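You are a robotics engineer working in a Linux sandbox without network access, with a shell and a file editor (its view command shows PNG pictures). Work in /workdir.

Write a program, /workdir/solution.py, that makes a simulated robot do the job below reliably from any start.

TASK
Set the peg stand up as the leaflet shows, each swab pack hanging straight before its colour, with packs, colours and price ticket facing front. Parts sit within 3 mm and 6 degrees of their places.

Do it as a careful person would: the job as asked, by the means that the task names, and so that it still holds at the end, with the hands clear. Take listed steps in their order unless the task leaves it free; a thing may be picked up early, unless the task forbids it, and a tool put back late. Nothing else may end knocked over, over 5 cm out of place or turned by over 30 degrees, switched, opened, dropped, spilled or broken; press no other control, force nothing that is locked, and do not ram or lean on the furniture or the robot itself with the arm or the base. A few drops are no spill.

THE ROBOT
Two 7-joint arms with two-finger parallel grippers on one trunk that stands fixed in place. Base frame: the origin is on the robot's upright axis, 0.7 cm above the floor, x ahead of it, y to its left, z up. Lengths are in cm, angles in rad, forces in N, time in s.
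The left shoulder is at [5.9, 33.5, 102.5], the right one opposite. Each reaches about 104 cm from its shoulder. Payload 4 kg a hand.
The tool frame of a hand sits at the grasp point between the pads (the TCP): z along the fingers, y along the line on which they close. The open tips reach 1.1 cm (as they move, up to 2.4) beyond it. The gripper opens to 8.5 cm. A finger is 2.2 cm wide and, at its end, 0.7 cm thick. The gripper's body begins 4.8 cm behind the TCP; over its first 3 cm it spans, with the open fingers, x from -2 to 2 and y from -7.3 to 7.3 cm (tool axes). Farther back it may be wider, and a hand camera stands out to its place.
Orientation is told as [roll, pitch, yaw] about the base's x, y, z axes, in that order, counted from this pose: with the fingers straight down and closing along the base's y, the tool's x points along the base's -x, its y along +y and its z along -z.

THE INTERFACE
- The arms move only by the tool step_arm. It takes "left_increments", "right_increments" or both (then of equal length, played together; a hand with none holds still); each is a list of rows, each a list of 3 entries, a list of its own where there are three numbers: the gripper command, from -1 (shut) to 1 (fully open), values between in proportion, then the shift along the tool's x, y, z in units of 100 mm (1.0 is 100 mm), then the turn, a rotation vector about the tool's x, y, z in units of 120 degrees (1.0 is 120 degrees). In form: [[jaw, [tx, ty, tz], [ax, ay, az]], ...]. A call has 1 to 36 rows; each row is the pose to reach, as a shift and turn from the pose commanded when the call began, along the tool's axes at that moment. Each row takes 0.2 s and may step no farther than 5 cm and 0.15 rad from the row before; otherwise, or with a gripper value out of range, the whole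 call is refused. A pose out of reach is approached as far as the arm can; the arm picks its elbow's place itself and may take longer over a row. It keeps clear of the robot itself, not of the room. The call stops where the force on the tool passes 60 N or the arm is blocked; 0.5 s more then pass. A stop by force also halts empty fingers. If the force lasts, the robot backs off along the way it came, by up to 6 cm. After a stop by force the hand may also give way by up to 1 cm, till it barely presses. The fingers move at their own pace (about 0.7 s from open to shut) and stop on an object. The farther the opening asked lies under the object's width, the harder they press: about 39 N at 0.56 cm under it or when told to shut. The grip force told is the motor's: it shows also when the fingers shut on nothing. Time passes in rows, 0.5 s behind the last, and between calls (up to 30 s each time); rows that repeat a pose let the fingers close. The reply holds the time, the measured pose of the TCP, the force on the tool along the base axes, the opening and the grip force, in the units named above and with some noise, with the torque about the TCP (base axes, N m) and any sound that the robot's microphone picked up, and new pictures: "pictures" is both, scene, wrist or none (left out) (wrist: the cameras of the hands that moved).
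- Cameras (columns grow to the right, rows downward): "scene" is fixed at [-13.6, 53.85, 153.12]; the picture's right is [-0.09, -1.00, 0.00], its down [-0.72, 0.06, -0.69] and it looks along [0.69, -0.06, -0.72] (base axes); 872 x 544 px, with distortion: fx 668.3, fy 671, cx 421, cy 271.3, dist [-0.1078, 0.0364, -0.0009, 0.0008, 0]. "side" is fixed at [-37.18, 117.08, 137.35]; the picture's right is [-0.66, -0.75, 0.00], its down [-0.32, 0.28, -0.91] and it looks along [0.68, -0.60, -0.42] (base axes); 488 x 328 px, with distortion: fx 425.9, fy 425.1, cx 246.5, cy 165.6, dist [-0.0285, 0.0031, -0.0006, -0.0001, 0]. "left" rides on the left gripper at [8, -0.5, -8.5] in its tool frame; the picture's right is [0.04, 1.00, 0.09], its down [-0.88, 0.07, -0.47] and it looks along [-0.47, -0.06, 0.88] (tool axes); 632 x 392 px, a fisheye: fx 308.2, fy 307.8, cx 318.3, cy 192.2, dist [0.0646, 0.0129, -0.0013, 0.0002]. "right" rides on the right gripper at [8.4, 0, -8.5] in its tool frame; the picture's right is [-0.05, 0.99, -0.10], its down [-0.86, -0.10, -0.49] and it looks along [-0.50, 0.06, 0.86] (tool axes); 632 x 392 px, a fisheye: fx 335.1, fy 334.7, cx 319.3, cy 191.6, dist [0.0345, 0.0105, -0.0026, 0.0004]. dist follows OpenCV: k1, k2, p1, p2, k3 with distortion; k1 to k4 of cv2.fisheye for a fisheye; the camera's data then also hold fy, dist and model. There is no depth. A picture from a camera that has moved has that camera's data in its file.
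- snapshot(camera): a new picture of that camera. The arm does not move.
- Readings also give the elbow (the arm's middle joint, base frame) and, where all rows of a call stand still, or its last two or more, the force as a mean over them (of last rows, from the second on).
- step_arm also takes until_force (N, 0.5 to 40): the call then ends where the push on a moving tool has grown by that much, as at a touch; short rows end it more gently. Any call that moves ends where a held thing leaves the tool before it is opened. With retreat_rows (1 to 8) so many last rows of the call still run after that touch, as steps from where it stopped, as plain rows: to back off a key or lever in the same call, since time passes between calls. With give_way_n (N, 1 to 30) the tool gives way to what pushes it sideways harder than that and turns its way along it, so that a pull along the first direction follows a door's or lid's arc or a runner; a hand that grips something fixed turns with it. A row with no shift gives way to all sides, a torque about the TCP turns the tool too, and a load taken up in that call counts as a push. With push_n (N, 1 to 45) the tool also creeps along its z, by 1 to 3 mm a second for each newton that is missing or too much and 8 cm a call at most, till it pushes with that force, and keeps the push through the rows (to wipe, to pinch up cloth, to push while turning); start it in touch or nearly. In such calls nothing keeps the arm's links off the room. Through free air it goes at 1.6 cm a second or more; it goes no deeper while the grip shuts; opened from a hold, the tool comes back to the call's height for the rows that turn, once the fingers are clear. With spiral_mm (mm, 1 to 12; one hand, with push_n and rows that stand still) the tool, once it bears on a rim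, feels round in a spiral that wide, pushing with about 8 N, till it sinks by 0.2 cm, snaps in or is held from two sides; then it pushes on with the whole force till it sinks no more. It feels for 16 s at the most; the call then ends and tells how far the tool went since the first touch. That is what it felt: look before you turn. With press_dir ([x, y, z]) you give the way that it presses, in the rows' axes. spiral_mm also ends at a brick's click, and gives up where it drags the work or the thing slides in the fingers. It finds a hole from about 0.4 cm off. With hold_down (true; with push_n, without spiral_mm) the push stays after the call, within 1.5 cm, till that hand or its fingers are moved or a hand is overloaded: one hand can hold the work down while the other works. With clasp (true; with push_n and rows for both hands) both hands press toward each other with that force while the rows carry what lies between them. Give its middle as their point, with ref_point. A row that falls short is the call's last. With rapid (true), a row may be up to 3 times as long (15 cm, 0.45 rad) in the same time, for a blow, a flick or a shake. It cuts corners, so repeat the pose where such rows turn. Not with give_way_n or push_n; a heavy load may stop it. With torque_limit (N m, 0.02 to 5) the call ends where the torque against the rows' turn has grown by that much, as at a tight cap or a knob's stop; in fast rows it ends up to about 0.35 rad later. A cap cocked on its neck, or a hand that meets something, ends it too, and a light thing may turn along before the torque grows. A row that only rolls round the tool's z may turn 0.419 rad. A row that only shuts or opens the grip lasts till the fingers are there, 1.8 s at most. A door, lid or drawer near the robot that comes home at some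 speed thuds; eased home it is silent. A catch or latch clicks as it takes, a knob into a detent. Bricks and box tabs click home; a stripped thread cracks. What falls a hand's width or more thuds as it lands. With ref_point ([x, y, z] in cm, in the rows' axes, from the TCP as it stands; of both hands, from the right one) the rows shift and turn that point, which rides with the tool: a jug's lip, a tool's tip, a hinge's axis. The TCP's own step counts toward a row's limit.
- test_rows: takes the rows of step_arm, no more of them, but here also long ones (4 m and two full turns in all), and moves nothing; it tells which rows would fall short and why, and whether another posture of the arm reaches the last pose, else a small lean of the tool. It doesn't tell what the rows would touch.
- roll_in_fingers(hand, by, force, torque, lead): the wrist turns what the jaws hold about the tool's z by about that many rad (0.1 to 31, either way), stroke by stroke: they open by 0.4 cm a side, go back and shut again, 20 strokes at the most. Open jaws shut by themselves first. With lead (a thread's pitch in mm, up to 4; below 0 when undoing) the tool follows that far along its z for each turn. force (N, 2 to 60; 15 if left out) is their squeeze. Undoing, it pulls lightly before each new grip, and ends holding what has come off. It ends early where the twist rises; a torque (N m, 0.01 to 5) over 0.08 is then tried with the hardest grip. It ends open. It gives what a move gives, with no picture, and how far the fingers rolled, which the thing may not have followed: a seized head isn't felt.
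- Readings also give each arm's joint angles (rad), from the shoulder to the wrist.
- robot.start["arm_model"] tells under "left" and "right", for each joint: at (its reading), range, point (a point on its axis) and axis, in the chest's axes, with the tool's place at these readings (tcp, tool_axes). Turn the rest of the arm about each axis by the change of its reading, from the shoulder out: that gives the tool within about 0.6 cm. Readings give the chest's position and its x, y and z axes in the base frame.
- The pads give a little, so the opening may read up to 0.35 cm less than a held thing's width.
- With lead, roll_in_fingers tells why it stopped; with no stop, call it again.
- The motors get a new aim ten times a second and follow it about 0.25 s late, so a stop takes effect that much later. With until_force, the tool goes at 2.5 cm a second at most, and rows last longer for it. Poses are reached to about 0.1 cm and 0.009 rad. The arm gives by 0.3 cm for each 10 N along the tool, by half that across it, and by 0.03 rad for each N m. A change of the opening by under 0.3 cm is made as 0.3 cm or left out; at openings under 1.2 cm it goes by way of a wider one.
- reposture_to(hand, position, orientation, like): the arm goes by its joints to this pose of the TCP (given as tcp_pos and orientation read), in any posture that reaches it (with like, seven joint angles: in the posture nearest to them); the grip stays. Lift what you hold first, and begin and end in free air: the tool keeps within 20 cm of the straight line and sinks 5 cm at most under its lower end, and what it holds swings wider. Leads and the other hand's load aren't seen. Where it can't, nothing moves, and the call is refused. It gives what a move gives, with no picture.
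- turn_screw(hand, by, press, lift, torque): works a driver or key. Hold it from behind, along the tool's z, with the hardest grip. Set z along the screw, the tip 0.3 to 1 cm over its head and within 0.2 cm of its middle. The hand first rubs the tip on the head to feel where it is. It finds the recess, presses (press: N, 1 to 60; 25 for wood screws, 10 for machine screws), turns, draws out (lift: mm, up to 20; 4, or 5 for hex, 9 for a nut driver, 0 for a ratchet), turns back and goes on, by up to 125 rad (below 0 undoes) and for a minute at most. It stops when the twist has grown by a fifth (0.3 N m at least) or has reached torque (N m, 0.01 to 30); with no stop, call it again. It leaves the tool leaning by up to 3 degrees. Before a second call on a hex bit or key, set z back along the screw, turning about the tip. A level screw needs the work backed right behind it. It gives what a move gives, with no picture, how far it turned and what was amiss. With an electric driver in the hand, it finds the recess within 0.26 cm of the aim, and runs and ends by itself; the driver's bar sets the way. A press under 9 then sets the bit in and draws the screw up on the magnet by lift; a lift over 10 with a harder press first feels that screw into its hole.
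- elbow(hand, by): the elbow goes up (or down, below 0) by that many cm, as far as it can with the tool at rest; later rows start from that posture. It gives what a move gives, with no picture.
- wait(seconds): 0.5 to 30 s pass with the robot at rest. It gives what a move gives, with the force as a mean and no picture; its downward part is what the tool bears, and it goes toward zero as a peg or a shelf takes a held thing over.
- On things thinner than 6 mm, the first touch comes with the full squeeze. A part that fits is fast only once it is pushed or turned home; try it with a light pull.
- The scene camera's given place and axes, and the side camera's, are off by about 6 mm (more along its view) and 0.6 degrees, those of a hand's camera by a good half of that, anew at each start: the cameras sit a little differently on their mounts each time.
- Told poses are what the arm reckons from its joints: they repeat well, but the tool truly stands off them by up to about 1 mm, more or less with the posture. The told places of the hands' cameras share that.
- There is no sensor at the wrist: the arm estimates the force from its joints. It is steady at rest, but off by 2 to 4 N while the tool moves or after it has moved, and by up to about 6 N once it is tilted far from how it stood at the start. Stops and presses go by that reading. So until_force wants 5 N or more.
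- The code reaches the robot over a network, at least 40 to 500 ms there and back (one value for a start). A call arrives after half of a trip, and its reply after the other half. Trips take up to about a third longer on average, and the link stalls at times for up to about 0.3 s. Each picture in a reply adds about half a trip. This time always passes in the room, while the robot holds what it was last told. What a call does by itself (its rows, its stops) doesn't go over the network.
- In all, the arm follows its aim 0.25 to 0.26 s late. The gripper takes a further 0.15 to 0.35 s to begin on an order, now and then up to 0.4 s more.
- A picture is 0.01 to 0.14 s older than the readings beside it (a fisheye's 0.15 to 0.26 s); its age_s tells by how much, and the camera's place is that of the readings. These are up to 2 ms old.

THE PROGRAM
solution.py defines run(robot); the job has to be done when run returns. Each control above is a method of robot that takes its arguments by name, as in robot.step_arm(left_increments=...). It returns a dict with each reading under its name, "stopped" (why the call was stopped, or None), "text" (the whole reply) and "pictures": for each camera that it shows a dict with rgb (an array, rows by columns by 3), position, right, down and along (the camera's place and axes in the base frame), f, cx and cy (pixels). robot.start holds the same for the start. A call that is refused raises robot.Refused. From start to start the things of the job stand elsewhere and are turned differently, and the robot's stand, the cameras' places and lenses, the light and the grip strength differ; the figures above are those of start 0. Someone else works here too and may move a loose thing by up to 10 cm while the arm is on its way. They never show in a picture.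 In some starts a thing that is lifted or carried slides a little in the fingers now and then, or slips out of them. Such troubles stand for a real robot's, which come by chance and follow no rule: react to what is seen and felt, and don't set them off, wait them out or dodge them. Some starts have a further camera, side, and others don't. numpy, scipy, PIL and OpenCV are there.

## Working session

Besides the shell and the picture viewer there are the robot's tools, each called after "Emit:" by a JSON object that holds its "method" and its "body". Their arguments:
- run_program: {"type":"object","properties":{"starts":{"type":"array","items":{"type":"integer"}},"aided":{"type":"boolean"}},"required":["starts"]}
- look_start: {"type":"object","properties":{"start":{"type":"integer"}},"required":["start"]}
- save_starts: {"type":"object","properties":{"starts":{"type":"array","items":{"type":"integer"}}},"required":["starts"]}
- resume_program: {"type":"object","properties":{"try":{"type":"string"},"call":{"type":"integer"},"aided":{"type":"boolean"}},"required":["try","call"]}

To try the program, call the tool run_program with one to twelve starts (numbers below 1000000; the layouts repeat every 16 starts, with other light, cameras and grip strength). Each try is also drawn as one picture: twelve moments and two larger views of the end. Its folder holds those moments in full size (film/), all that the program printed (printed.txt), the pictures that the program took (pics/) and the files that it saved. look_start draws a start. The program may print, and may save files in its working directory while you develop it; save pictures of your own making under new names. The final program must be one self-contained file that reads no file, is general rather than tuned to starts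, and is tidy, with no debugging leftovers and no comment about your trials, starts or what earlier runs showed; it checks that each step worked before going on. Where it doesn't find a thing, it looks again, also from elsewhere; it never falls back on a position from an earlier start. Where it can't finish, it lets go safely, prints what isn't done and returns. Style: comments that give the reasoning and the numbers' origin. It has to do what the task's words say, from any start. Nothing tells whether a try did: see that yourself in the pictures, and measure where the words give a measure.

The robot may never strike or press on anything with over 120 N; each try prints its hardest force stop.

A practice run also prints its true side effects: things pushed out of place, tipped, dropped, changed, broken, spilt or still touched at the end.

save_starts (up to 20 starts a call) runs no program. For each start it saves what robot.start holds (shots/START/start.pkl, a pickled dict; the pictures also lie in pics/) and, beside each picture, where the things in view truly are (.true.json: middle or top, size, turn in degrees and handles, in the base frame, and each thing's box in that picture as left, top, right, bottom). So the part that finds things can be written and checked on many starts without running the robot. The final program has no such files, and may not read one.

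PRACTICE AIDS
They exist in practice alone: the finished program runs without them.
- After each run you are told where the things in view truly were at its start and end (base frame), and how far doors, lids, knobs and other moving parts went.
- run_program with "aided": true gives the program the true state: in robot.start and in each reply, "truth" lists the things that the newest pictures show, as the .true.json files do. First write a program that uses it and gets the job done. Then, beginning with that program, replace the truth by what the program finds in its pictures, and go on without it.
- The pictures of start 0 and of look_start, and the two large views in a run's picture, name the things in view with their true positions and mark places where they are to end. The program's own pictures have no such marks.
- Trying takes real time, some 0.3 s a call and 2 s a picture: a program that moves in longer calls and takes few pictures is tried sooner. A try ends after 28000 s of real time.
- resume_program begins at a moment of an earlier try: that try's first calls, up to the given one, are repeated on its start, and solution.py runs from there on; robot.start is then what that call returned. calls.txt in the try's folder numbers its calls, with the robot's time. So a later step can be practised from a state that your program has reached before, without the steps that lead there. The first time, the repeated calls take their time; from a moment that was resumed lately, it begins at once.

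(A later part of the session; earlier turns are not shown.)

View /workdir/tmp/a.png

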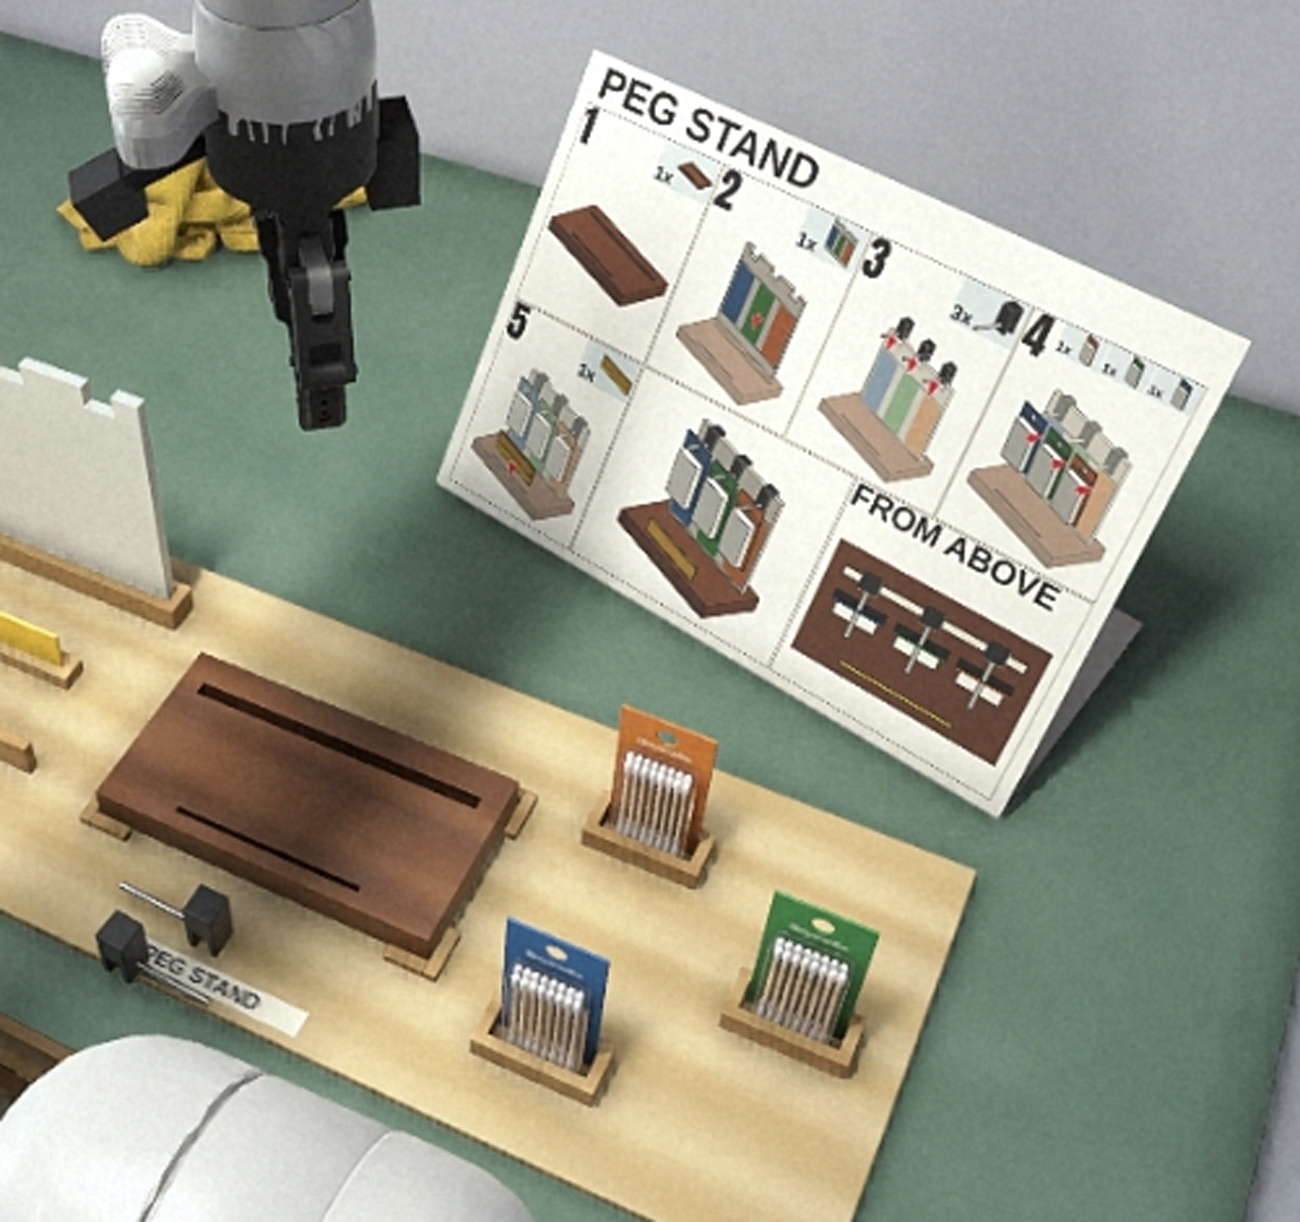

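View /workdir/runs/002_start15/pics/000_scene.png

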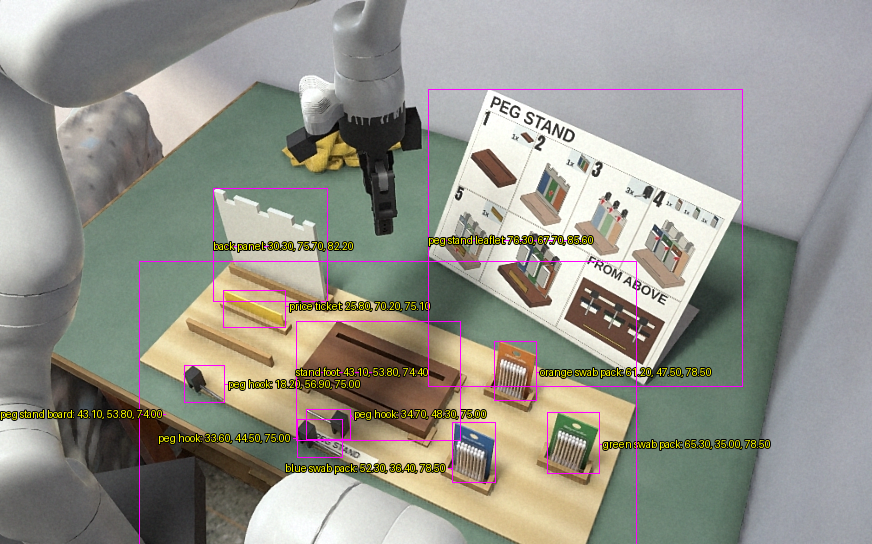

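View /workdir/runs/002_start15/pics/000_left.png

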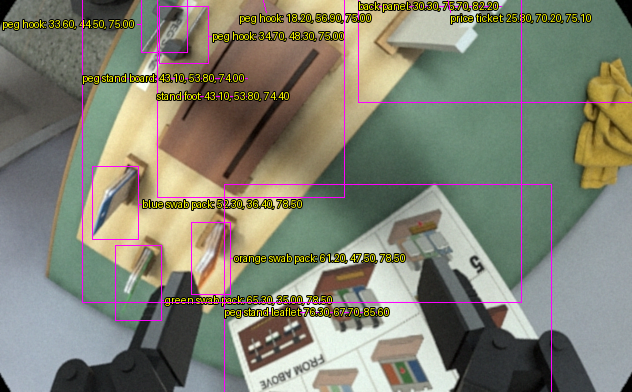

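Emit:
{"method": "save_starts", "body": {"starts": [16,17,18,19,20,21,22,23,24,25,26,27,28,29,30,31,32,33,34,35]}}

```text
shots/16: start.pkl, pics/000_scene.true.json, pics/000_right.true.json, pics/000_left.true.json, pics/000_side.true.json
shots/17: start.pkl, pics/000_scene.true.json, pics/000_right.true.json, pics/000_left.true.json, pics/000_side.true.json
shots/18: start.pkl, pics/000_scene.true.json, pics/000_right.true.json, pics/000_left.true.json, pics/000_side.true.json
shots/19: start.pkl, pics/000_scene.true.json, pics/000_right.true.json, pics/000_left.true.json, pics/000_side.true.json
shots/20: start.pkl, pics/000_scene.true.json, pics/000_right.true.json, pics/000_left.true.json, pics/000_side.true.json
shots/21: start.pkl, pics/000_scene.true.json, pics/000_right.true.json, pics/000_left.true.json, pics/000_side.true.json
shots/22: start.pkl, pics/000_scene.true.json, pics/000_right.true.json, pics/000_left.true.json, pics/000_side.true.json
shots/23: start.pkl, pics/000_scene.true.json, pics/000_right.true.json, pics/000_left.true.json, pics/000_side.true.json
shots/24: start.pkl, pics/000_scene.true.json, pics/000_right.true.json, pics/000_left.true.json, pics/000_side.true.json
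shots/25: start.pkl, pics/000_scene.true.json, pics/000_right.true.json, pics/000_left.true.json, pics/000_side.true.json
shots/26: start.pkl, pics/000_scene.true.json, pics/000_right.true.json, pics/000_left.true.json, pics/000_side.true.json
shots/27: start.pkl, pics/000_scene.true.json, pics/000_right.true.json, pics/000_left.true.json, pics/000_side.true.json
shots/28: start.pkl, pics/000_scene.true.json, pics/000_right.true.json, pics/000_left.true.json, pics/000_side.true.json
shots/29: start.pkl, pics/000_scene.true.json, pics/000_right.true.json, pics/000_left.true.json, pics/000_side.true.json
shots/30: start.pkl, pics/000_scene.true.json, pics/000_right.true.json, pics/000_left.true.json, pics/000_side.true.json
shots/31: start.pkl, pics/000_scene.true.json, pics/000_right.true.json, pics/000_left.true.json, pics/000_side.true.json
shots/32: start.pkl, pics/000_scene.true.json, pics/000_right.true.json, pics/000_left.true.json, pics/000_side.true.json
shots/33: start.pkl, pics/000_scene.true.json, pics/000_right.true.json, pics/000_left.true.json, pics/000_side.true.json
shots/34: start.pkl, pics/000_scene.true.json, pics/000_right.true.json, pics/000_left.true.json, pics/000_side.true.json
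shots/35: start.pkl, pics/000_scene.true.json, pics/000_right.true.json, pics/000_left.true.json, pics/000_side.true.json
```

```bash
cd /workdir; python3 tmp/truth.py $(seq 16 35) | grep -v "stand board" | grep -v "swab" | grep -v leafle
```

```text
start 16 [52.8 43.7 73.5] -49.0 sc 0.995 [72.2, 74.7] [51.97, 54.38, 100.16] [37.61, 0.81, 106.82] True
   back panel   [-25.    9.4] -180.0 0 [ 0.  18.8]
   peg hook     [-33.2  -0.8] 179.0 0 [0.  3.7]
   peg hook     [-13.2 -15.7] 20.0 0 [0.  3.7]
   peg hook     [ 12.1 -12.5] 112.0 0 [0.  3.7]
   price ticket [-24.9   2. ] -180.0 0 [0.  3.9]
start 17 [51.7 53.6] -48.0 sc 0.974 [72.9, 83.8] [21.02, 78.21, 104.07] [37.39, 3.99, 101.11] True
   back panel   [-26.8   7.7] -179.0 0 [ 0.  18.5]
   peg hook     [-35.1  -6.5] -158.0 0 [0.  3.7]
   peg hook     [-16.7 -12.7] 13.0 0 [0.  3.7]
   peg hook     [ -9.8 -10.6] -117.0 0 [0.  3.7]
   price ticket [-24.9   2.4] -180.0 0 [0.  3.9]
start 18 [49.2 50.6 73.3] -44.0 sc 0.968 [72.1, 74.6] [33.11, 49.99, 97.32] [36.89, 7.42, 104.94] True
   back panel   [-24.9   9.6] -180.0 0 [ 0.  18.4]
   peg hook     [-25.   -7.4] 0.0 0 [0.8 4.4]
   peg hook     [-16.8 -13.7] 91.0 0 [0.  3.7]
   peg hook     [-10.1 -16. ] 29.0 90 [-0.9  1.1]
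   price ticket [-24.9   2. ] -180.0 0 [0.  3.9]
start 19 [54.4 46.7 73.1] -51.0 sc 0.932 [71.9, 74.3] [39.67, 53.5, 100.1] [37.24, 5.3, 101.55] True
   back panel   [-25.1   9.4] -180.0 0 [ 0.  17.7]
   peg hook     [-43.  -8.] -113.0 0 [-0.9  2.7]
   peg hook     [  3.  -15.9] 28.0 0 [0.  3.5]
   peg hook     [ 4.1 10.7] 70.0 0 [0.  3.5]
   price ticket [-25.2   1.9] -180.0 0 [0.  3.7]
start 20 [51.3 51.1 74.8] -49.0 sc 1.000 [73.5, 76.1] [49.13, 56.95, 99.06] [37.07, 6.35, 105.6] True
   back panel   [-25.    9.4] -180.0 0 [ 0. 19.]
   peg hook     [-24.2 -13.2] 50.0 0 [0.  3.8]
   peg hook     [-37.3  -1.6] -152.0 0 [0.  3.8]
   peg hook     [-14.3  -7.3] -17.0 0 [0.  3.8]
   price ticket [-24.9   1.9] -180.0 0 [0. 4.]
start 21 [55.9 48.2 74.7] -51.0 sc 0.932 [73.4, 75.9] [41.58, 46.9, 107.86] [37.63, 0.29, 106.3] True
   back panel   [-25.1   9.4] -180.0 0 [ 0.  17.8]
   peg hook     [-19.8 -18.3] -22.0 90 [-0.8  1.1]
   peg hook     [-36.5  -2.9] 75.0 4 [-0.8  3.1]
   peg hook     [-1.4 11.5] -97.0 0 [0.  3.6]
   price ticket [-25.1   1.9] -180.0 0 [0.  3.8]
start 22 [56.9 48.7 74.2] -51.0 sc 0.953 [72.9, 75.4] [44.86, 54.37, 108.87] [37.45, 4.08, 108.35] True
   back panel   [-25.1   9.4] -180.0 0 [ 0.  18.2]
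   peg hook     [-36.7 -11.2] -61.0 0 [0.  3.7]
   peg hook     [-41.4   3.6] -19.0 90 [-0.8  1.1]
   peg hook     [ -7.5 -17.6] -16.0 90 [-0.8  1.1]
   price ticket [-25.1   1.9] -180.0 0 [0.  3.9]
start 23 [47.7 48.5 73.5] -44.0 sc 0.958 [72.3, 74.8] [41.6, 46.88, 108.2] [37.52, 2.91, 98.57] True
   back panel   [-25.1   9.3] -180.0 0 [ 0.  18.2]
   peg hook     [-31.8 -14.3] -135.0 2 [-0.9  3. ]
   peg hook     [-39.6   4.2] -67.0 90 [-0.9  1. ]
   peg hook     [-11.6 -11. ] -9.0 0 [0.  3.6]
   price ticket [-25.1   1.8] -180.0 0 [0.  3.8]
start 24 [48.1 47.3 73.1] -41.0 sc 0.932 [71.9, 74.3] [43.45, 45.26, 106.1] [37.63, 0.17, 107.39] True
   back panel   [-25.7   7.1] -177.0 0 [ 0.  17.7]
   peg hook     [-27.8 -11.7] 55.0 0 [0.  3.5]
   peg hook     [-12.4 -10.5] 59.0 0 [0.  3.5]
   peg hook     [ -0.2 -16.7] -73.0 0 [-0.9  2.7]
   price ticket [-25.6   3.5] -180.0 0 [0.  3.7]
start 25 [46.3 53.5 74.9] -40.0 sc 0.953 [73.7, 76.2] [35.82, 51.44, 106.7] [37.59, 0.26, 106.5] True
   back panel   [-24.9   9.6] -180.0 0 [ 0.  18.1]
   peg hook     [-34.9  -9.7] -89.0 0 [0.  3.6]
   peg hook     [ -5.2 -13. ] 77.0 0 [0.  3.6]
   peg hook     [  6.5 -14. ] -78.0 0 [0.  3.6]
   price ticket [-25.1   2.1] -180.0 0 [0.  3.8]
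start 26 [43.2 53.4 74.9] -39.0 sc 0.942 [73.7, 76.1] [20.7, 78.16, 103.58] [37.6, 0.37, 101.34] True
   back panel   [-25.1   9.4] -180.0 0 [ 0.  17.9]
   peg hook     [-40.2  -8.9] -11.0 0 [-0.9  2.7]
   peg hook     [-26.8 -13.6] 55.0 0 [0.  3.6]
   peg hook     [ 10.6 -12.4] -99.0 0 [0.  3.6]
   price ticket [-25.2   1.9] -180.0 0 [0.  3.8]
start 27 [44.9 51.7 75.1] -46.0 sc 0.984 [73.8, 76.4] [20.7, 78.08, 101.54] [37.44, 3.99, 109.89] True
   back panel   [-26.1   7. ] 176.0 0 [ 0.  18.8]
   peg hook     [-30.7  -1.5] -92.0 0 [0.  3.8]
   peg hook     [-16.9 -12.4] 48.0 0 [0.  3.8]
   peg hook     [ -4.2 -12.4] -45.0 0 [0.  3.8]
   price ticket [-25.    2.2] -180.0 0 [0. 4.]
start 28 [53.4 43.6 74.2] -50.0 sc 0.947 [73.0, 75.5] [40.92, 58.7, 105.97] [37.31, 4.61, 104.72] True
   back panel   [-25.1   9.5] -180.0 0 [ 0. 18.]
   peg hook     [-31.6 -11.8] -54.0 0 [0.  3.6]
   peg hook     [-20.   -9.2] 141.0 0 [0.  3.6]
   peg hook     [ -2.4 -19.2] -99.0 90 [-0.9  1. ]
   price ticket [-25.1   1.9] -180.0 0 [0.  3.8]
start 29 [42.4 54.7 74.4] -44.0 sc 0.937 [73.2, 75.6] [20.73, 78.15, 101.08] [37.13, 6.31, 104.08] True
   back panel   [-24.9   9.6] -180.0 0 [ 0.  17.8]
   peg hook     [-38.2  -7.5] -125.0 0 [0.  3.6]
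   peg hook     [-26.4  -6.5] -103.0 0 [0.  3.6]
   peg hook     [-7.1 12.6] -113.0 0 [0.  3.6]
   price ticket [-24.9   2.2] -180.0 0 [0.  3.8]
start 30 [44.9 50.7] -42.0 sc 0.958 [72.7, 83.4] [20.82, 78.14, 100.54] [37.62, 1.09, 103.83] True
   back panel   [-23.9   7.5] -179.0 0 [ 0.  18.2]
   peg hook     [-34.6 -17.1] -21.0 90 [-0.9  1.1]
   peg hook     [-23.4  -8.4] -145.0 0 [0.  3.6]
   peg hook     [ -6.6 -16.9] 6.0 90 [-0.9  1.1]
   price ticket [-25.    2.2] -180.0 0 [0.  3.8]
start 31 [43.1 53.8 74.4] -39.0 sc 0.953 [73.2, 75.7] [16.9, 66.26, 107.47] [37.59, 0.34, 103.4] True
   back panel   [-24.9   9.4] -180.0 0 [ 0.  18.1]
   peg hook     [-22.4 -13.9] 82.0 0 [0.  3.6]
   peg hook     [ -1.6 -13.9] 85.0 0 [0.  3.6]
   peg hook     [ -3.2 -10. ] -91.0 0 [0.  3.6]
   price ticket [-24.9   2. ] -180.0 0 [0.  3.8]
start 32 [52.8 43.7 73.5] -49.0 sc 0.995 [72.2, 74.7] [45.66, 59.78, 101.93] [45.25, 8.3, 102.74] True
   back panel   [-25.    9.4] -180.0 0 [ 0.  18.8]
   peg hook     [-33.2  -0.8] 179.0 0 [0.  3.7]
   peg hook     [-13.2 -15.7] 20.0 0 [0.  3.7]
   peg hook     [ 12.1 -12.5] 112.0 0 [0.  3.7]
   price ticket [-24.9   2. ] -180.0 0 [0.  3.9]
start 33 [51.9 53.8 74.1] -48.0 sc 0.974 [72.9, 75.4] [42.67, 55.66, 108.98] [37.41, 3.75, 98.68] True
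   back panel   [-26.8   7.4] -179.0 0 [ 0.  18.5]
   peg hook     [-35.1  -6.8] -158.0 0 [0.  3.7]
   peg hook     [-16.7 -13. ] 13.0 0 [0.  3.7]
   peg hook     [ -9.8 -10.9] -117.0 0 [0.  3.7]
   price ticket [-24.9   2.1] -180.0 0 [0.  3.9]
start 34 [49.2 50.6 73.3] -44.0 sc 0.968 [72.1, 74.6] [48.39, 57.66, 104.37] [36.88, 7.45, 97.5] True
   back panel   [-24.9   9.6] -180.0 0 [ 0.  18.4]
   peg hook     [-25.   -7.4] 0.0 0 [0.8 4.4]
   peg hook     [-16.8 -13.7] 91.0 0 [0.  3.7]
   peg hook     [-10.1 -16. ] 29.0 90 [-0.9  1.1]
   price ticket [-24.9   2. ] -180.0 0 [0.  3.9]
start 35 [54.4 46.7 73.1] -51.0 sc 0.932 [71.9, 74.3] [47.52, 61.93, 106.37] [37.61, 0.47, 100.67] True
   back panel   [-25.1   9.4] -180.0 0 [ 0.  17.7]
   peg hook     [-43.  -8.] -113.0 0 [-0.9  2.7]
   peg hook     [  3.  -15.9] 28.0 0 [0.  3.5]
   peg hook     [ 4.1 10.7] 70.0 0 [0.  3.5]
   price ticket [-25.2   1.9] -180.0 0 [0.  3.7]
```

```bash
mkdir -p /workdir/src; cd /workdir; cat > src/x_base.py <<'E'
import numpy as np, cv2, pickle
from scipy.spatial.transform import Rotation as Rot
R0=np.diag([-1.,1,-1])
def unit(v): v=np.asarray(v,float); return v/np.linalg.norm(v)
def rv(v): return Rot.from_rotvec(v).as_matrix()
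def lg(R): return Rot.from_matrix(R).as_rotvec()
def rz(a): return rv([0,0,a])
def frame(z,x):
    z=unit(z); x=unit(np.asarray(x,float)-z*np.dot(x,z)); return np.c_[x,np.cross(z,x),z]
SH=np.array([6,33.])
def split(p,R):
    z=R[:,2]; ax=np.cross([0,0,-1.],z); s=np.linalg.norm(ax)
    sw=ax/max(s,1e-9)*np.arctan2(s,-z[2])
    x=rv(-sw)@R[:,0]; w=p-31*z
    az=np.arctan2(w[1]-SH[1],w[0]-SH[0])
    return sw,az+(np.arctan2(x[1],x[0])-az+np.pi)%(2*np.pi)-np.pi
def join(sw,t): return rv(sw)@frame([0,0,-1],[np.cos(t),np.sin(t),0])
class Arm:
    def __init__(s,robot):
        s.r=robot; s.jaw=1.; s.log=[]; s.take(robot.start); s.cp,s.cR=s.p,s.R
        if robot.start['left_gripper_force']>5: s.jaw=-1
    def take(s,d):
        s.d=d; s.p=np.array(d['left_tcp_pos'],float); s.R=Rot.from_euler('xyz',d['left_orientation']).as_matrix()@R0
    def rows(s,poses,**k):
        for i in range(0,len(poses),36):
            ch=poses[i:i+36]
            rows=[[float(s.jaw),(s.cR.T@(p-s.cp)/10).tolist(),(lg(s.cR.T@R)/np.radians(120)).tolist()] for p,R in ch]
            d=s.r.step_arm(left_increments=rows,**k); s.take(d)
            s.cp,s.cR=ch[-1]
            print('t',d['time_s'],'err',np.round(s.p-s.cp,2),np.round(lg(s.R@s.cR.T),3),'F',d['left_contact_force'],'w',d['left_width'],d['left_gripper_force'],'q',np.round(d['left_joint angles'],2),d['stopped'])
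            if d['stopped'] or np.linalg.norm(s.p-s.cp)>1 or np.linalg.norm(lg(s.R@s.cR.T))>.05:
                print(d['text']); s.cp,s.cR=s.p,s.R; return False
        return True
    def go(s,p,R=None,step=4.,**k):
        R=s.cR if R is None else R; p=np.asarray(p,float)
        s0,t0=split(s.cp,s.cR); s1,t1=split(p,R)
        n=int(max(np.linalg.norm(p-s.cp)/step,(np.linalg.norm(s1-s0)+abs(t1-t0))/.14))+1
        return s.rows([(s.cp+(p-s.cp)*u,join(s0+(s1-s0)*u,t0+(t1-t0)*u)) for u in np.arange(1,n+1)/n],**k)
    def grip(s,w):
        s.jaw=float(np.clip(w/4.25-1,-1,1)); s.rows([(s.cp,s.cR)])
    def snap(s,tag,cam='left'):
        d=s.r.snapshot(camera=cam); s.log.append(dict(tag=tag,pic=d['pictures'][cam],d={k:v for k,v in d.items() if k!='pictures'},p=s.p,R=s.R,w=s.d['left_width'])); print('snap',len(s.log)-1,tag); return d
    def save(s): pickle.dump(s.log,open('log.pkl','wb'))
E
cat > src/x1.py <<'E'
def run(robot):
    a=Arm(robot)
    O=np.array([51.3,51.1,73.5]); B=rz(np.radians(-49))
    pic=robot.start['pictures']['left']
    cpos=a.R.T@(pic['position']-a.p); cal=a.R.T@pic['along']
    def view(tag,t,az,el,dist,side=None,via=None):
        # camera sits at azimuth az / elevation el from target t (board frame)
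        az=np.radians(az); el=np.radians(el)
        d=-np.array([np.cos(az)*np.cos(el),np.sin(az)*np.cos(el),np.sin(el)])
        up=np.array([-np.cos(az)*np.sin(el),-np.sin(az)*np.sin(el),np.cos(el)]) if side is None else np.array([np.cos(np.radians(side)),np.sin(np.radians(side)),0])
        R=frame(d,up)@frame(cal,[1,0,0]).T
        p=np.array(t)-d*dist-R@cpos
        print(tag,'tcp',np.round(p,1),'z',np.round(R[:,2],2))
        if via:
            q=a.cp.copy(); q[2]=max(q[2],O[2]+via); a.go(q)
            q=O+B@p; q[2]=max(q[2],O[2]+via); a.go(q,B@R)
        a.go(O+B@p,B@R); d=a.snap(tag)
        return d
    try:
        d=view('top90',[0,0,0],90,90,42,side=90)
        print(d['text']); print({k:v for k,v in d.items() if k not in('pictures','text')})
        view('top0',[0,0,0],0,70,36,side=0)
        view('top180',[0,0,0],180,70,38,side=180)
        view('foot90',[0,0,2.6],90,80,18,side=90)
        view('foot0',[4,0,2.6],0,75,15,side=0)
        view('slot',[5,3.5,2.6],90,90,14,side=90)
        view('slot2',[2,-4.5,2.6],90,90,14,side=90)
        view('foot180',[-3,0,2.6],180,80,16,side=180)
        view('leaf1',[8,30,14],-90,40,30,via=30)
        view('leaf2',[24,30,10],-90,40,24)
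        view('packtop',[19,-8,8],90,90,18,side=90,via=22)
        view('packfront',[19,-8,7],-90,35,18)
        view('packfront2',[19,-8,7],-90,20,16)
        view('packside',[19,-8,7],180,50,17,side=180,via=22)
        h=[-25.9,-11.8,2]
        view('hooktop',h,90,88,15,side=0,via=26)
        view('hookside',h,50,55,13,side=50)
        view('hookfront',h,-40,55,14,side=-40)
        view('hookside2',h,230,50,14,side=230,via=26)
        view('hookside3',h,230,30,14,side=230)
        view('paneltop',[-25,9.4,19],90,88,17,side=90,via=28)
        view('panelback',[-25,9.4,10],90,45,26,side=90)
        view('panelfront',[-25,9.4,10],-90,45,24,via=28)
        view('left',[-25,-3,0],90,88,36,side=90,via=28)
        a.snap('scene','scene')
    finally: a.save()
E
cat src/x_base.py src/x1.py > solution.py
```

```text
(no output)
```

Emit:
{"method": "run_program", "body": {"starts": [4], "aided": true}}

```text
start 4: the program ran to its end; ended at 119 s after 63 calls; force stops 0; side effects: none; picture: runs/004_start4/film.png
truly, at the start (base frame, cm): back panel middle [42.0, 76.1, 83.0], turned 131.0 degrees; peg hook middle [25.6, 78.2, 75.4], turned 159.0 degrees; blue swab pack middle [57.6, 31.3, 79.1], turned -48.0 degrees; peg hook middle [25.5, 60.7, 75.4], turned 1.0 degrees; green swab pack middle [70.8, 27.6, 79.1], turned -49.0 degrees; peg hook middle [36.4, 57.1, 75.4], turned -66.0 degrees; orange swab pack middle [68.9, 41.2, 79.1], turned -49.0 degrees; price ticket middle [36.4, 71.2, 75.5], turned 131.0 degrees; stand foot middle [51.3, 51.1, 74.8], turned -49.0 degrees; peg stand board middle [51.3, 51.1, 74.4], turned -49.0 degrees
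truly, at the end (base frame, cm): back panel middle [42.0, 76.1, 83.0], turned 131.0 degrees; peg hook middle [25.6, 78.2, 75.4], turned 159.0 degrees; blue swab pack middle [57.6, 31.3, 79.1], turned -48.0 degrees; peg hook middle [25.5, 60.7, 75.4], turned 1.0 degrees; green swab pack middle [70.8, 27.6, 79.1], turned -49.0 degrees; peg hook middle [36.4, 57.1, 75.4], turned -66.0 degrees; orange swab pack middle [68.9, 41.2, 79.1], turned -49.0 degrees; price ticket middle [36.4, 71.2, 75.5], turned 131.0 degrees; stand foot middle [51.3, 51.1, 74.8], turned -49.0 degrees; peg stand board middle [51.3, 51.1, 74.4], turned -49.0 degrees
e
time_s: 110.3
left_tcp_pos: [34.02, 69.66, 101.21]
left_orientation: [-0.03, 1.092, -2.421]
left_contact_force: [0.0, -0.3, -0.3]
left_wrist_torque: [-0.04, 0.08, 0.15]
left_width: 8.53
left_gripper_force: 0.0
left_joint angles: [-2.178, 0.784, -1.609, 2.532, -0.665, -0.815, 1.189]
left_elbow: [-11.69, 56.3, 132.69]
left hand out of reach, approached as far as the arm can: row 11 (row 11: joint 4 at its end (1 is at the shoulder); short by 1.6 cm and 0.122 rad)
right_tcp_pos: [37.61, 1.23, 100.2]
right_orientation: [0.002, 0.0, -0.002]
right_contact_force: [2.3, -0.9, 1.3]
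right_wrist_torque: [0.24, 0.38, -0.08]
right_width: 8.53
right_gripper_force: 0.0
right_joint angles: [0.803, 0.41, -0.03, 1.482, 0.01, 1.248, 2.307]
right_elbow: [17.99, -21.31, 141.1]
left joints allow a turn about the tool's z of: [2.967, -4.887]
chest position: [0.01, 0.0, 102.49]
chest axes: [[1.0, 0.0, 0.0], [0.0, 1.0, 0.0], [0.0, 0.0, 1.0]]
t 111.7 err [ 1.25  1.11 10.85] [-0.085  0.096  0.002] F [-1.3, -1.9, -0.5] w 8.53 0.1 q [-2.18  0.67 -1.5   2.53 -0.5  -0.72  1.  ] None
time_s: 111.7
left_tcp_pos: [34.07, 69.77, 101.08]
left_orientation: [-0.03, 1.093, -2.422]
left_contact_force: [-1.3, -1.9, -0.5]
left_wrist_torque: [0.11, -0.06, 0.05]
left_width: 8.53
left_gripper_force: 0.1
left_joint angles: [-2.185, 0.667, -1.499, 2.531, -0.504, -0.719, 1.002]
left_elbow: [-9.61, 53.19, 135.91]
left hand out of reach, approached as far as the arm can: row 1 (row 1: joint 4 at its end (1 is at the shoulder); short by 3.6 cm and 0.035 rad)
right_tcp_pos: [37.6, 1.25, 100.2]
right_orientation: [0.002, 0.0, -0.002]
right_contact_force: [2.5, -0.6, 1.4]
right_wrist_torque: [0.18, 0.4, -0.07]
right_width: 8.53
right_gripper_force: 0.0
right_joint angles: [0.803, 0.41, -0.03, 1.482, 0.01, 1.248, 2.307]
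right_elbow: [17.99, -21.31, 141.1]
left joints allow a turn about the tool's z of: [2.967, -4.887]
chest position: [0.01, 0.0, 102.49]
chest axes: [[1.0, 0.0, 0.0], [0.0, 1.0, 0.0], [0.0, 0.0, 1.0]]
snap 21 panelfront
left tcp [-25.4  -5.7  25.2] z [-0.03  0.39 -0.92]
t 113.4 err [-0.01  0.01  0.03] [0.    0.001 0.002] F [-0.5, -1.8, 0.0] w 8.53 0.1 q [-2.2   0.65 -1.52  2.52 -0.51 -0.7   1.  ] None
t 116.9 err [ 0.1  -0.08  0.03] [-0.004  0.003 -0.   ] F [1.1, 0.3, 1.4] w 8.53 0.1 q [-1.96  0.12 -1.03  1.99  0.07  0.7   0.18] None
t 117.9 err [ 0.05 -0.15  0.04] [-0.004  0.003 -0.   ] F [0.7, 0.1, 0.6] w 8.53 0.0 q [-1.88  0.17 -0.98  2.05  0.15  0.61  0.1 ] None
snap 22 left
snap 23 scene
```

```bash
cd /workdir; ls -R runs/004_start4 | head -80; grep -v "^right_\|^chest\|^left_\|^time_s" runs/004_start4/printed.txt | cut -c1-900
```

```text
runs/004_start4:
calls.txt
film
film.png
log.pkl
pics
printed.txt
solution.py

runs/004_start4/film:
00_0s.png
01_15s.png
02_30s.png
03_37s.png
04_48s.png
05_59s.png
06_73s.png
07_89s.png
08_101s.png
09_106s.png
10_118s.png
11_119s.png

runs/004_start4/pics:
000_left.json
000_left.png
000_right.json
000_right.png
000_scene.json
000_scene.png
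000_side.json
000_side.png
002_left.json
002_left.png
005_left.json
005_left.png
008_left.json
008_left.png
010_left.json
010_left.png
013_left.json
013_left.png
015_left.json
015_left.png
018_left.json
018_left.png
020_left.json
020_left.png
026_left.json
026_left.png
029_left.json
029_left.png
034_left.json
034_left.png
036_left.json
036_left.png
039_left.json
039_left.png
044_left.json
044_left.png
049_left.json
049_left.png
051_left.json
051_left.png
054_left.json
054_left.png
059_left.json
059_left.png
061_left.json
061_left.png
067_left.json
067_left.png
069_left.json
069_left.png
074_left.json
074_left.png
079_left.json
079_left.png
081_scene.json
081_scene.png
top90 tcp [-0.4 -3.6 31.1] z [-0.03  0.42 -0.91]
t 4.9 err [-0.04 -0.04  0.03] [ 0.002 -0.001  0.   ] F [1.3, -2.0, 2.3] w 8.53 0.1 q [-0.14  0.1   0.07  1.84  0.31  0.84 -0.68] None
snap 0 top90
taken
{'stopped': None, 'taken': '', 'truth': [{'name': 'back panel', 'centre': [42.0, 76.1, 83.0], 'size': [19.0, 0.8, 19.0], 'yaw': 131.0, 'tilt': 0, 'foot_top_z': [73.5, 92.5]}, {'name': 'peg hook', 'centre': [25.6, 78.2, 75.4], 'size': [2.0, 6.9, 3.8], 'yaw': 159.0, 'tilt': 0, 'foot_top_z': [73.5, 77.3]}, {'name': 'blue swab pack', 'centre': [57.6, 31.3, 79.1], 'size': [5.6, 1.6, 11.2], 'yaw': -48.0, 'tilt': 0, 'foot_top_z': [73.5, 84.7]}, {'name': 'peg hook', 'centre': [25.5, 60.7, 75.4], 'size': [2.0, 6.9, 3.8], 'yaw': 1.0, 'tilt': 0, 'foot_top_z': [73.5, 77.3]}, {'name': 'green swab pack', 'centre': [70.8, 27.6, 79.1], 'size': [5.6, 1.6, 11.2], 'yaw': -49.0, 'tilt': 0, 'foot_top_z': [73.5, 84.7]}, {'name': 'peg hook', 'centre': [36.4, 57.1, 75.4], 'size': [2.0, 6.9, 3.8], 'yaw': -66.0, 'tilt': 0, 'foot_top_z': [73.5, 77.3]}, {'name': 'orange swab pack', 'centre': [68.9, 41.2, 79.1], 'si
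top0 tcp [ 5.2  0.4 24.8] z [ 0.09  0.03 -1.  ]
t 9.2 err [ 0.01  0.01 -0.  ] [ 0.002 -0.002  0.005] F [0.0, -0.8, -0.3] w 8.53 0.1 q [-0.49  0.5  -0.25  1.43  0.06  1.16  1.1 ] None
snap 1 top0
top180 tcp [-5.9 -0.4 26.7] z [-0.09 -0.03 -1.  ]
t 15.5 err [-0.03  0.06 -0.01] [-0.001 -0.003  0.007] F [-0.7, -1.2, 0.9] w 8.53 0.0 q [-0.13  0.47  0.5   1.43 -0.15  1.33 -1.66] None
snap 2 top180
foot90 tcp [-0.4 -2.3 10.2] z [-0.03  0.26 -0.97]
t 19.6 err [ 0.    0.01 -0.04] [-0.001 -0.003  0.001] F [2.6, -3.3, 1.3] w 8.53 0.2 q [-0.18  0.52  0.15  2.    0.15  0.4  -0.56] None
snap 3 foot90
foot0 tcp [1.6 0.4 7.5] z [ 0.17  0.03 -0.98]
t 23.7 err [ 0.02  0.06 -0.02] [ 0.001 -0.003 -0.001] F [-0.3, 0.1, 1.6] w 8.53 0.1 q [-0.84  0.78 -0.61  1.73  0.42  0.68  0.93] None
snap 4 foot0
slot tcp [ 4.6 -0.1  5.7] z [-0.03  0.42 -0.91]
t 28.0 err [0.03 0.06 0.  ] [ 0.001  0.002 -0.001] F [2.4, -2.5, 0.0] w 8.53 0.1 q [ 0.16  0.69  0.42  2.04  0.02  0.1  -0.62] None
snap 5 slot
slot2 tcp [ 1.6 -8.1  5.7] z [-0.03  0.42 -0.91]
t 29.9 err [0.02 0.02 0.04] [ 0.002 -0.004 -0.003] F [0.4, -1.6, 1.5] w 8.53 0.0 q [ 0.29  0.62  0.5   2.32 -0.   -0.08 -0.64] None
snap 6 slot2
foot180 tcp [-0.3 -0.4  8.3] z [-0.26 -0.03 -0.97]
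t 34.2 err [0.02 0.06 0.04] [ 0.005 -0.004  0.002] F [-1.2, -1.5, 0.7] w 8.53 0.0 q [ 0.21  0.88  0.81  1.57 -0.42  1.03 -1.64] None
snap 7 foot180
leaf1 tcp [ 7.6 13.  23.5] z [-0.03  0.97 -0.26]
t 36.8 err [ 0.01 -0.04  0.1 ] [ 0.004 -0.006 -0.002] F [1.8, -1.3, 0.9] w 8.53 0.1 q [ 0.24  0.63  0.92  1.24 -0.24  1.55 -1.68] None
t 42.5 err [-0.03 -0.01  0.05] [ 0.003  0.003 -0.004] F [0.2, -1.2, 2.5] w 8.53 0.1 q [ 0.78  0.94  1.31  2.08 -0.07 -0.38 -0.87] None
t 44.7 err [-0.03  0.03  0.03] [ 0.003 -0.001 -0.001] F [0.7, -2.1, 1.7] w 8.53 0.0 q [ 0.67  0.99  1.07  2.11 -0.4  -0.55 -0.62] None
snap 8 leaf1
leaf2 tcp [23.6 17.6 15.7] z [-0.03  0.97 -0.26]
t 48.4 err [-0.    0.12  0.09] [ 0.003 -0.001 -0.002] F [1.1, -1.2, 1.0] w 8.53 0.2 q [ 0.57  1.16  0.73  1.57 -1.34 -0.51  0.27] None
snap 9 leaf2
packtop tcp [ 18.6 -11.6  15.1] z [-0.03  0.42 -0.91]
t 50.9 err [-0.02  0.05  0.02] [ 0.003 -0.001 -0.001] F [0.3, -1.6, 0.6] w 8.53 0.0 q [ 0.59  1.04  0.76  1.58 -1.42 -0.47  0.44] None
t 53.5 err [ 0.05 -0.03 -0.03] [ 0.001 -0.003 -0.001] F [0.5, -2.3, 2.2] w 8.53 0.0 q [ 0.26  0.39 -0.08  1.79 -2.56 -0.84  1.72] None
t 54.9 err [ 0.06  0.02 -0.04] [ 0.001 -0.002 -0.001] F [0.5, -1.5, 1.1] w 8.53 0.1 q [ 0.31  0.5  -0.01  1.89 -2.47 -0.66  1.58] None
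snap 10 packtop
packfront tcp [ 18.6 -15.9   8.1] z [-0.03  0.98 -0.17]
t 57.3 err [1.96 1.67 4.11] [-0.38   0.433  0.003] F [-0.1, -3.5, 1.8] w 8.53 0.0 q [ 1.05  0.74  0.68  2.13 -2.   -0.39  0.77] None
left hand out of reach, approached as far as the arm can: row 4 (row 4: the arm would meet the other arm; short by 1.4 cm and 0.157 rad)
left joints allow a turn about the tool's z of: [0.175, -0.524]
snap 11 packfront
packfront2 tcp [ 18.6 -14.    5.4] z [-0.03  1.    0.09]
t 58.8 err [0.57 0.46 6.87] [-0.552  0.631  0.002] F [-0.3, -3.6, 1.7] w 8.53 0.1 q [ 1.05  0.74  0.68  2.13 -2.   -0.39  0.77] None
left hand out of reach, approached as far as the arm can: row 1 (row 1: the arm would meet the other arm; short by 1.0 cm and 0.122 rad)
left joints allow a turn about the tool's z of: [0.175, -0.524]
snap 12 packfront2
packside tcp [17.8 -8.4 14. ] z [ 0.26 -0.03 -0.97]
t 60.7 err [-0.01  0.06  0.06] [ 0.002  0.001 -0.001] F [0.3, -1.9, -0.7] w 8.53 0.1 q [ 1.    0.46  0.58  2.05 -2.18 -0.66  1.13] None
t 65.1 err [ 0.01 -0.04  0.07] [ 0.004 -0.002  0.   ] F [-0.7, -1.7, 1.4] w 8.53 0.1 q [-0.5   0.53 -0.58  1.58 -3.06 -0.96  0.82] None
t 66.4 err [0.04 0.03 0.04] [ 0.006 -0.     0.   ] F [1.0, -1.5, 0.6] w 8.53 0.0 q [-0.6   0.71 -0.76  1.69 -2.78 -0.77  0.62] None
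snap 13 packside
hooktop tcp [-29.5 -11.3   6.1] z [ 0.42  0.   -0.91]
t 68.3 err [-0.02 -0.07  0.12] [ 0.007 -0.002 -0.   ] F [0.7, -0.2, 2.5] w 8.53 0.1 q [-0.73  0.64 -1.05  1.5  -2.74 -1.12  0.55] None
t 73.4 err [ 5.49 -5.63  0.13] [-0.113  0.179  0.467] F [-2.5, 0.0, 0.0] w 8.53 0.2 q [-1.65  1.53 -2.44  1.76 -2.1  -2.05  3.06] None
left hand out of reach, approached as far as the arm can: row 21 (row 21: joint 6, 7 at its end (1 is at the shoulder); short by 2.0 cm and 0.122 rad)
left joints allow a turn about the tool's z of: [0.0, -6.283]
t 74.5 err [ 5.47 -5.71 19.73] [-0.114  0.178  0.467] F [-2.7, 0.0, 0.7] w 8.53 0.0 q [-1.66  1.54 -2.43  1.77 -2.1  -2.05  3.06] None
left hand out of reach, approached as far as the arm can: row 1 (row 1: joint 6, 7 at its end (1 is at the shoulder); short by 3.3 cm and 0.087 rad)
left joints allow a turn about the tool's z of: [0.0, -6.283]
snap 14 hooktop
hookside tcp [-27.3 -12.9   5.8] z [-0.14 -0.11 -0.98]
t 77.3 err [ 0.07 -0.01 -0.01] [ 0.001  0.001 -0.002] F [-0.8, -2.5, 1.9] w 8.53 0.1 q [-1.69  1.4  -1.62  2.06 -1.78 -1.71  2.75] None
snap 15 hookside
hookfront tcp [-26.5 -10.8   6.6] z [-0.11  0.14 -0.98]
t 80.0 err [-1.47 -0.83 -0.6 ] [-0.04  -0.015  1.153] F [-0.1, 0.9, 0.7] w 8.53 0.1 q [-1.64  1.66 -1.91  2.12 -1.66 -2.05  3.06] None
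left hand out of reach, approached as far as the arm can: row 5 (row 5: joint 6, 7 at its end (1 is at the shoulder); short by 0.3 cm and 0.14 rad)
left joints allow a turn about the tool's z of: [0.0, -6.283]
snap 16 hookfront
hookside2 tcp [-25.1 -11.5   6.7] z [ 0.19  0.18 -0.97]
t 81.9 err [  0.04  -0.13 -10.95] [0.008 0.006 0.008] F [0.6, 0.0, 0.9] w 8.53 0.1 q [-1.63  1.45 -2.02  2.03 -1.88 -2.05  3.05] None
left hand out of reach, approached as far as the arm can: row 3 (row 3: joint 6, 7 at its end (1 is at the shoulder); short by 3.0 cm and 0.0 rad)
left joints allow a turn about the tool's z of: [0.0, -6.283]
t 88.5 err [-0.06  0.03  0.03] [-0.001 -0.005  0.   ] F [0.5, -1.1, 0.2] w 8.53 0.1 q [-2.22  0.72 -1.7   1.92 -2.54 -1.15  0.35] None
t 91.1 err [-0.03  0.02 -0.02] [-0.003 -0.003 -0.   ] F [1.3, -0.2, 2.6] w 8.53 0.1 q [-1.95  0.88 -1.14  2.21 -2.07 -0.62  0.09] None
snap 17 hookside2
hookside3 tcp [-26.2 -12.7   6.7] z [ 0.39  0.42 -0.82]
t 93.0 err [-0.03  0.07  0.02] [ 0.001 -0.002 -0.006] F [0.9, -2.8, 1.5] w 8.53 0.1 q [-2.32  1.11 -1.22  2.31 -1.96 -0.42  0.33] None
snap 18 hookside3
paneltop tcp [-25.4   6.   25.2] z [-0.03  0.39 -0.92]
t 95.5 err [-0.03 -0.    0.06] [ 0.002 -0.003 -0.   ] F [-0.8, -2.6, 0.6] w 8.53 0.1 q [-2.53  0.95 -1.89  2.04 -2.55 -0.99  0.48] None
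t 100.8 err [-0.07  0.09  0.  ] [-0.004 -0.002  0.   ] F [-0.9, -2.7, 1.4] w 8.53 0.1 q [-1.71  1.02 -1.8   1.67 -1.84 -1.45  2.36] None
t 101.8 err [-0.01  0.08 -0.05] [-0.004 -0.002  0.   ] F [1.7, -0.6, 0.9] w 8.53 0.1 q [-1.71  1.05 -1.76  1.72 -1.8  -1.4   2.32] None
snap 19 paneltop
panelback tcp [-25.4  17.5  23.2] z [-0.03 -0.34 -0.94]
t 104.7 err [-1.9  -1.51  0.4 ] [ 0.097 -0.118 -0.001] F [-1.2, -1.4, 0.6] w 8.53 0.2 q [-0.99  1.2  -1.39  0.36 -1.86 -2.05  3.06] None
left hand out of reach, approached as far as the arm can: row 5 (row 5: joint 6, 7 at its end (1 is at the shoulder); short by 0.5 cm and 0.035 rad)
left joints allow a turn about the tool's z of: [0.0, -6.109]
snap 20 panelback
panelfront tcp [-25.4  -2.4  16.7] z [-0.03  0.94 -0.34]
t 106.3 err [-0.05 -0.14 -3.39] [ 0.008 -0.002  0.001] F [-0.2, -0.1, -1.3] w 8.53 0.1 q [-0.98  1.19 -1.39  0.35 -1.86 -2.06  3.06] None
left hand out of reach, approached as far as the arm can: row 1 (row 1: joint 6, 7 at its end (1 is at the shoulder); short by 1.2 cm and 0.0 rad)
left joints allow a turn about the tool's z of: [0.0, -6.109]
t 110.3 err [ 1.2   1.   -0.29] [-0.086  0.097  0.003] F [0.0, -0.3, -0.3] w 8.53 0.0 q [-2.18  0.78 -1.61  2.53 -0.66 -0.82  1.19] None
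left hand out of reach, approached as far as the arm can: row 11 (row 11: joint 4 at its end (1 is at the shoulder); short by 1.6 cm and 0.122 rad)
left joints allow a turn about the tool's z of: [2.967, -4.887]
t 111.7 err [ 1.25  1.11 10.85] [-0.085  0.096  0.002] F [-1.3, -1.9, -0.5] w 8.53 0.1 q [-2.18  0.67 -1.5   2.53 -0.5  -0.72  1.  ] None
left hand out of reach, approached as far as the arm can: row 1 (row 1: joint 4 at its end (1 is at the shoulder); short by 3.6 cm and 0.035 rad)
left joints allow a turn about the tool's z of: [2.967, -4.887]
snap 21 panelfront
left tcp [-25.4  -5.7  25.2] z [-0.03  0.39 -0.92]
t 113.4 err [-0.01  0.01  0.03] [0.    0.001 0.002] F [-0.5, -1.8, 0.0] w 8.53 0.1 q [-2.2   0.65 -1.52  2.52 -0.51 -0.7   1.  ] None
t 116.9 err [ 0.1  -0.08  0.03] [-0.004  0.003 -0.   ] F [1.1, 0.3, 1.4] w 8.53 0.1 q [-1.96  0.12 -1.03  1.99  0.07  0.7   0.18] None
t 117.9 err [ 0.05 -0.15  0.04] [-0.004  0.003 -0.   ] F [0.7, 0.1, 0.6] w 8.53 0.0 q [-1.88  0.17 -0.98  2.05  0.15  0.61  0.1 ] None
snap 22 left
snap 23 scene
```

```bash
cd /workdir; cat > tmp/mont.py <<'E'
import sys,pickle,cv2,numpy as np
# mont.py log.pkl out cols scale idx...
L=pickle.load(open(sys.argv[1],'rb')); cols=int(sys.argv[3]); sc=float(sys.argv[4]); idx=[int(a) for a in sys.argv[5:]] or range(len(L))
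ims=[]
for i in idx:
    im=np.ascontiguousarray(L[i]['pic']['rgb'][:,:,::-1]); im=cv2.resize(im,(int(632*sc),int(392*sc)),interpolation=cv2.INTER_CUBIC)
    cv2.putText(im,f"{i} {L[i]['tag']}",(5,18),0,.6,(0,255,255),2); ims.append(im)
while len(ims)%cols: ims.append(ims[0]*0)
cv2.imwrite(sys.argv[2],np.vstack([np.hstack(ims[i:i+cols]) for i in range(0,len(ims),cols)]))
E
f=$(find runs/004_start4 -name log.pkl); echo $f; python3 tmp/mont.py $f tmp/a.jpg 3 1 0 1 2 3 4 5 6 7 8 9 10 11;  python3 tmp/mont.py $f tmp/b.jpg 3 1 12 13 14 15 16 17 18 19 20 21 22 23
```

```text
runs/004_start4/log.pkl
```

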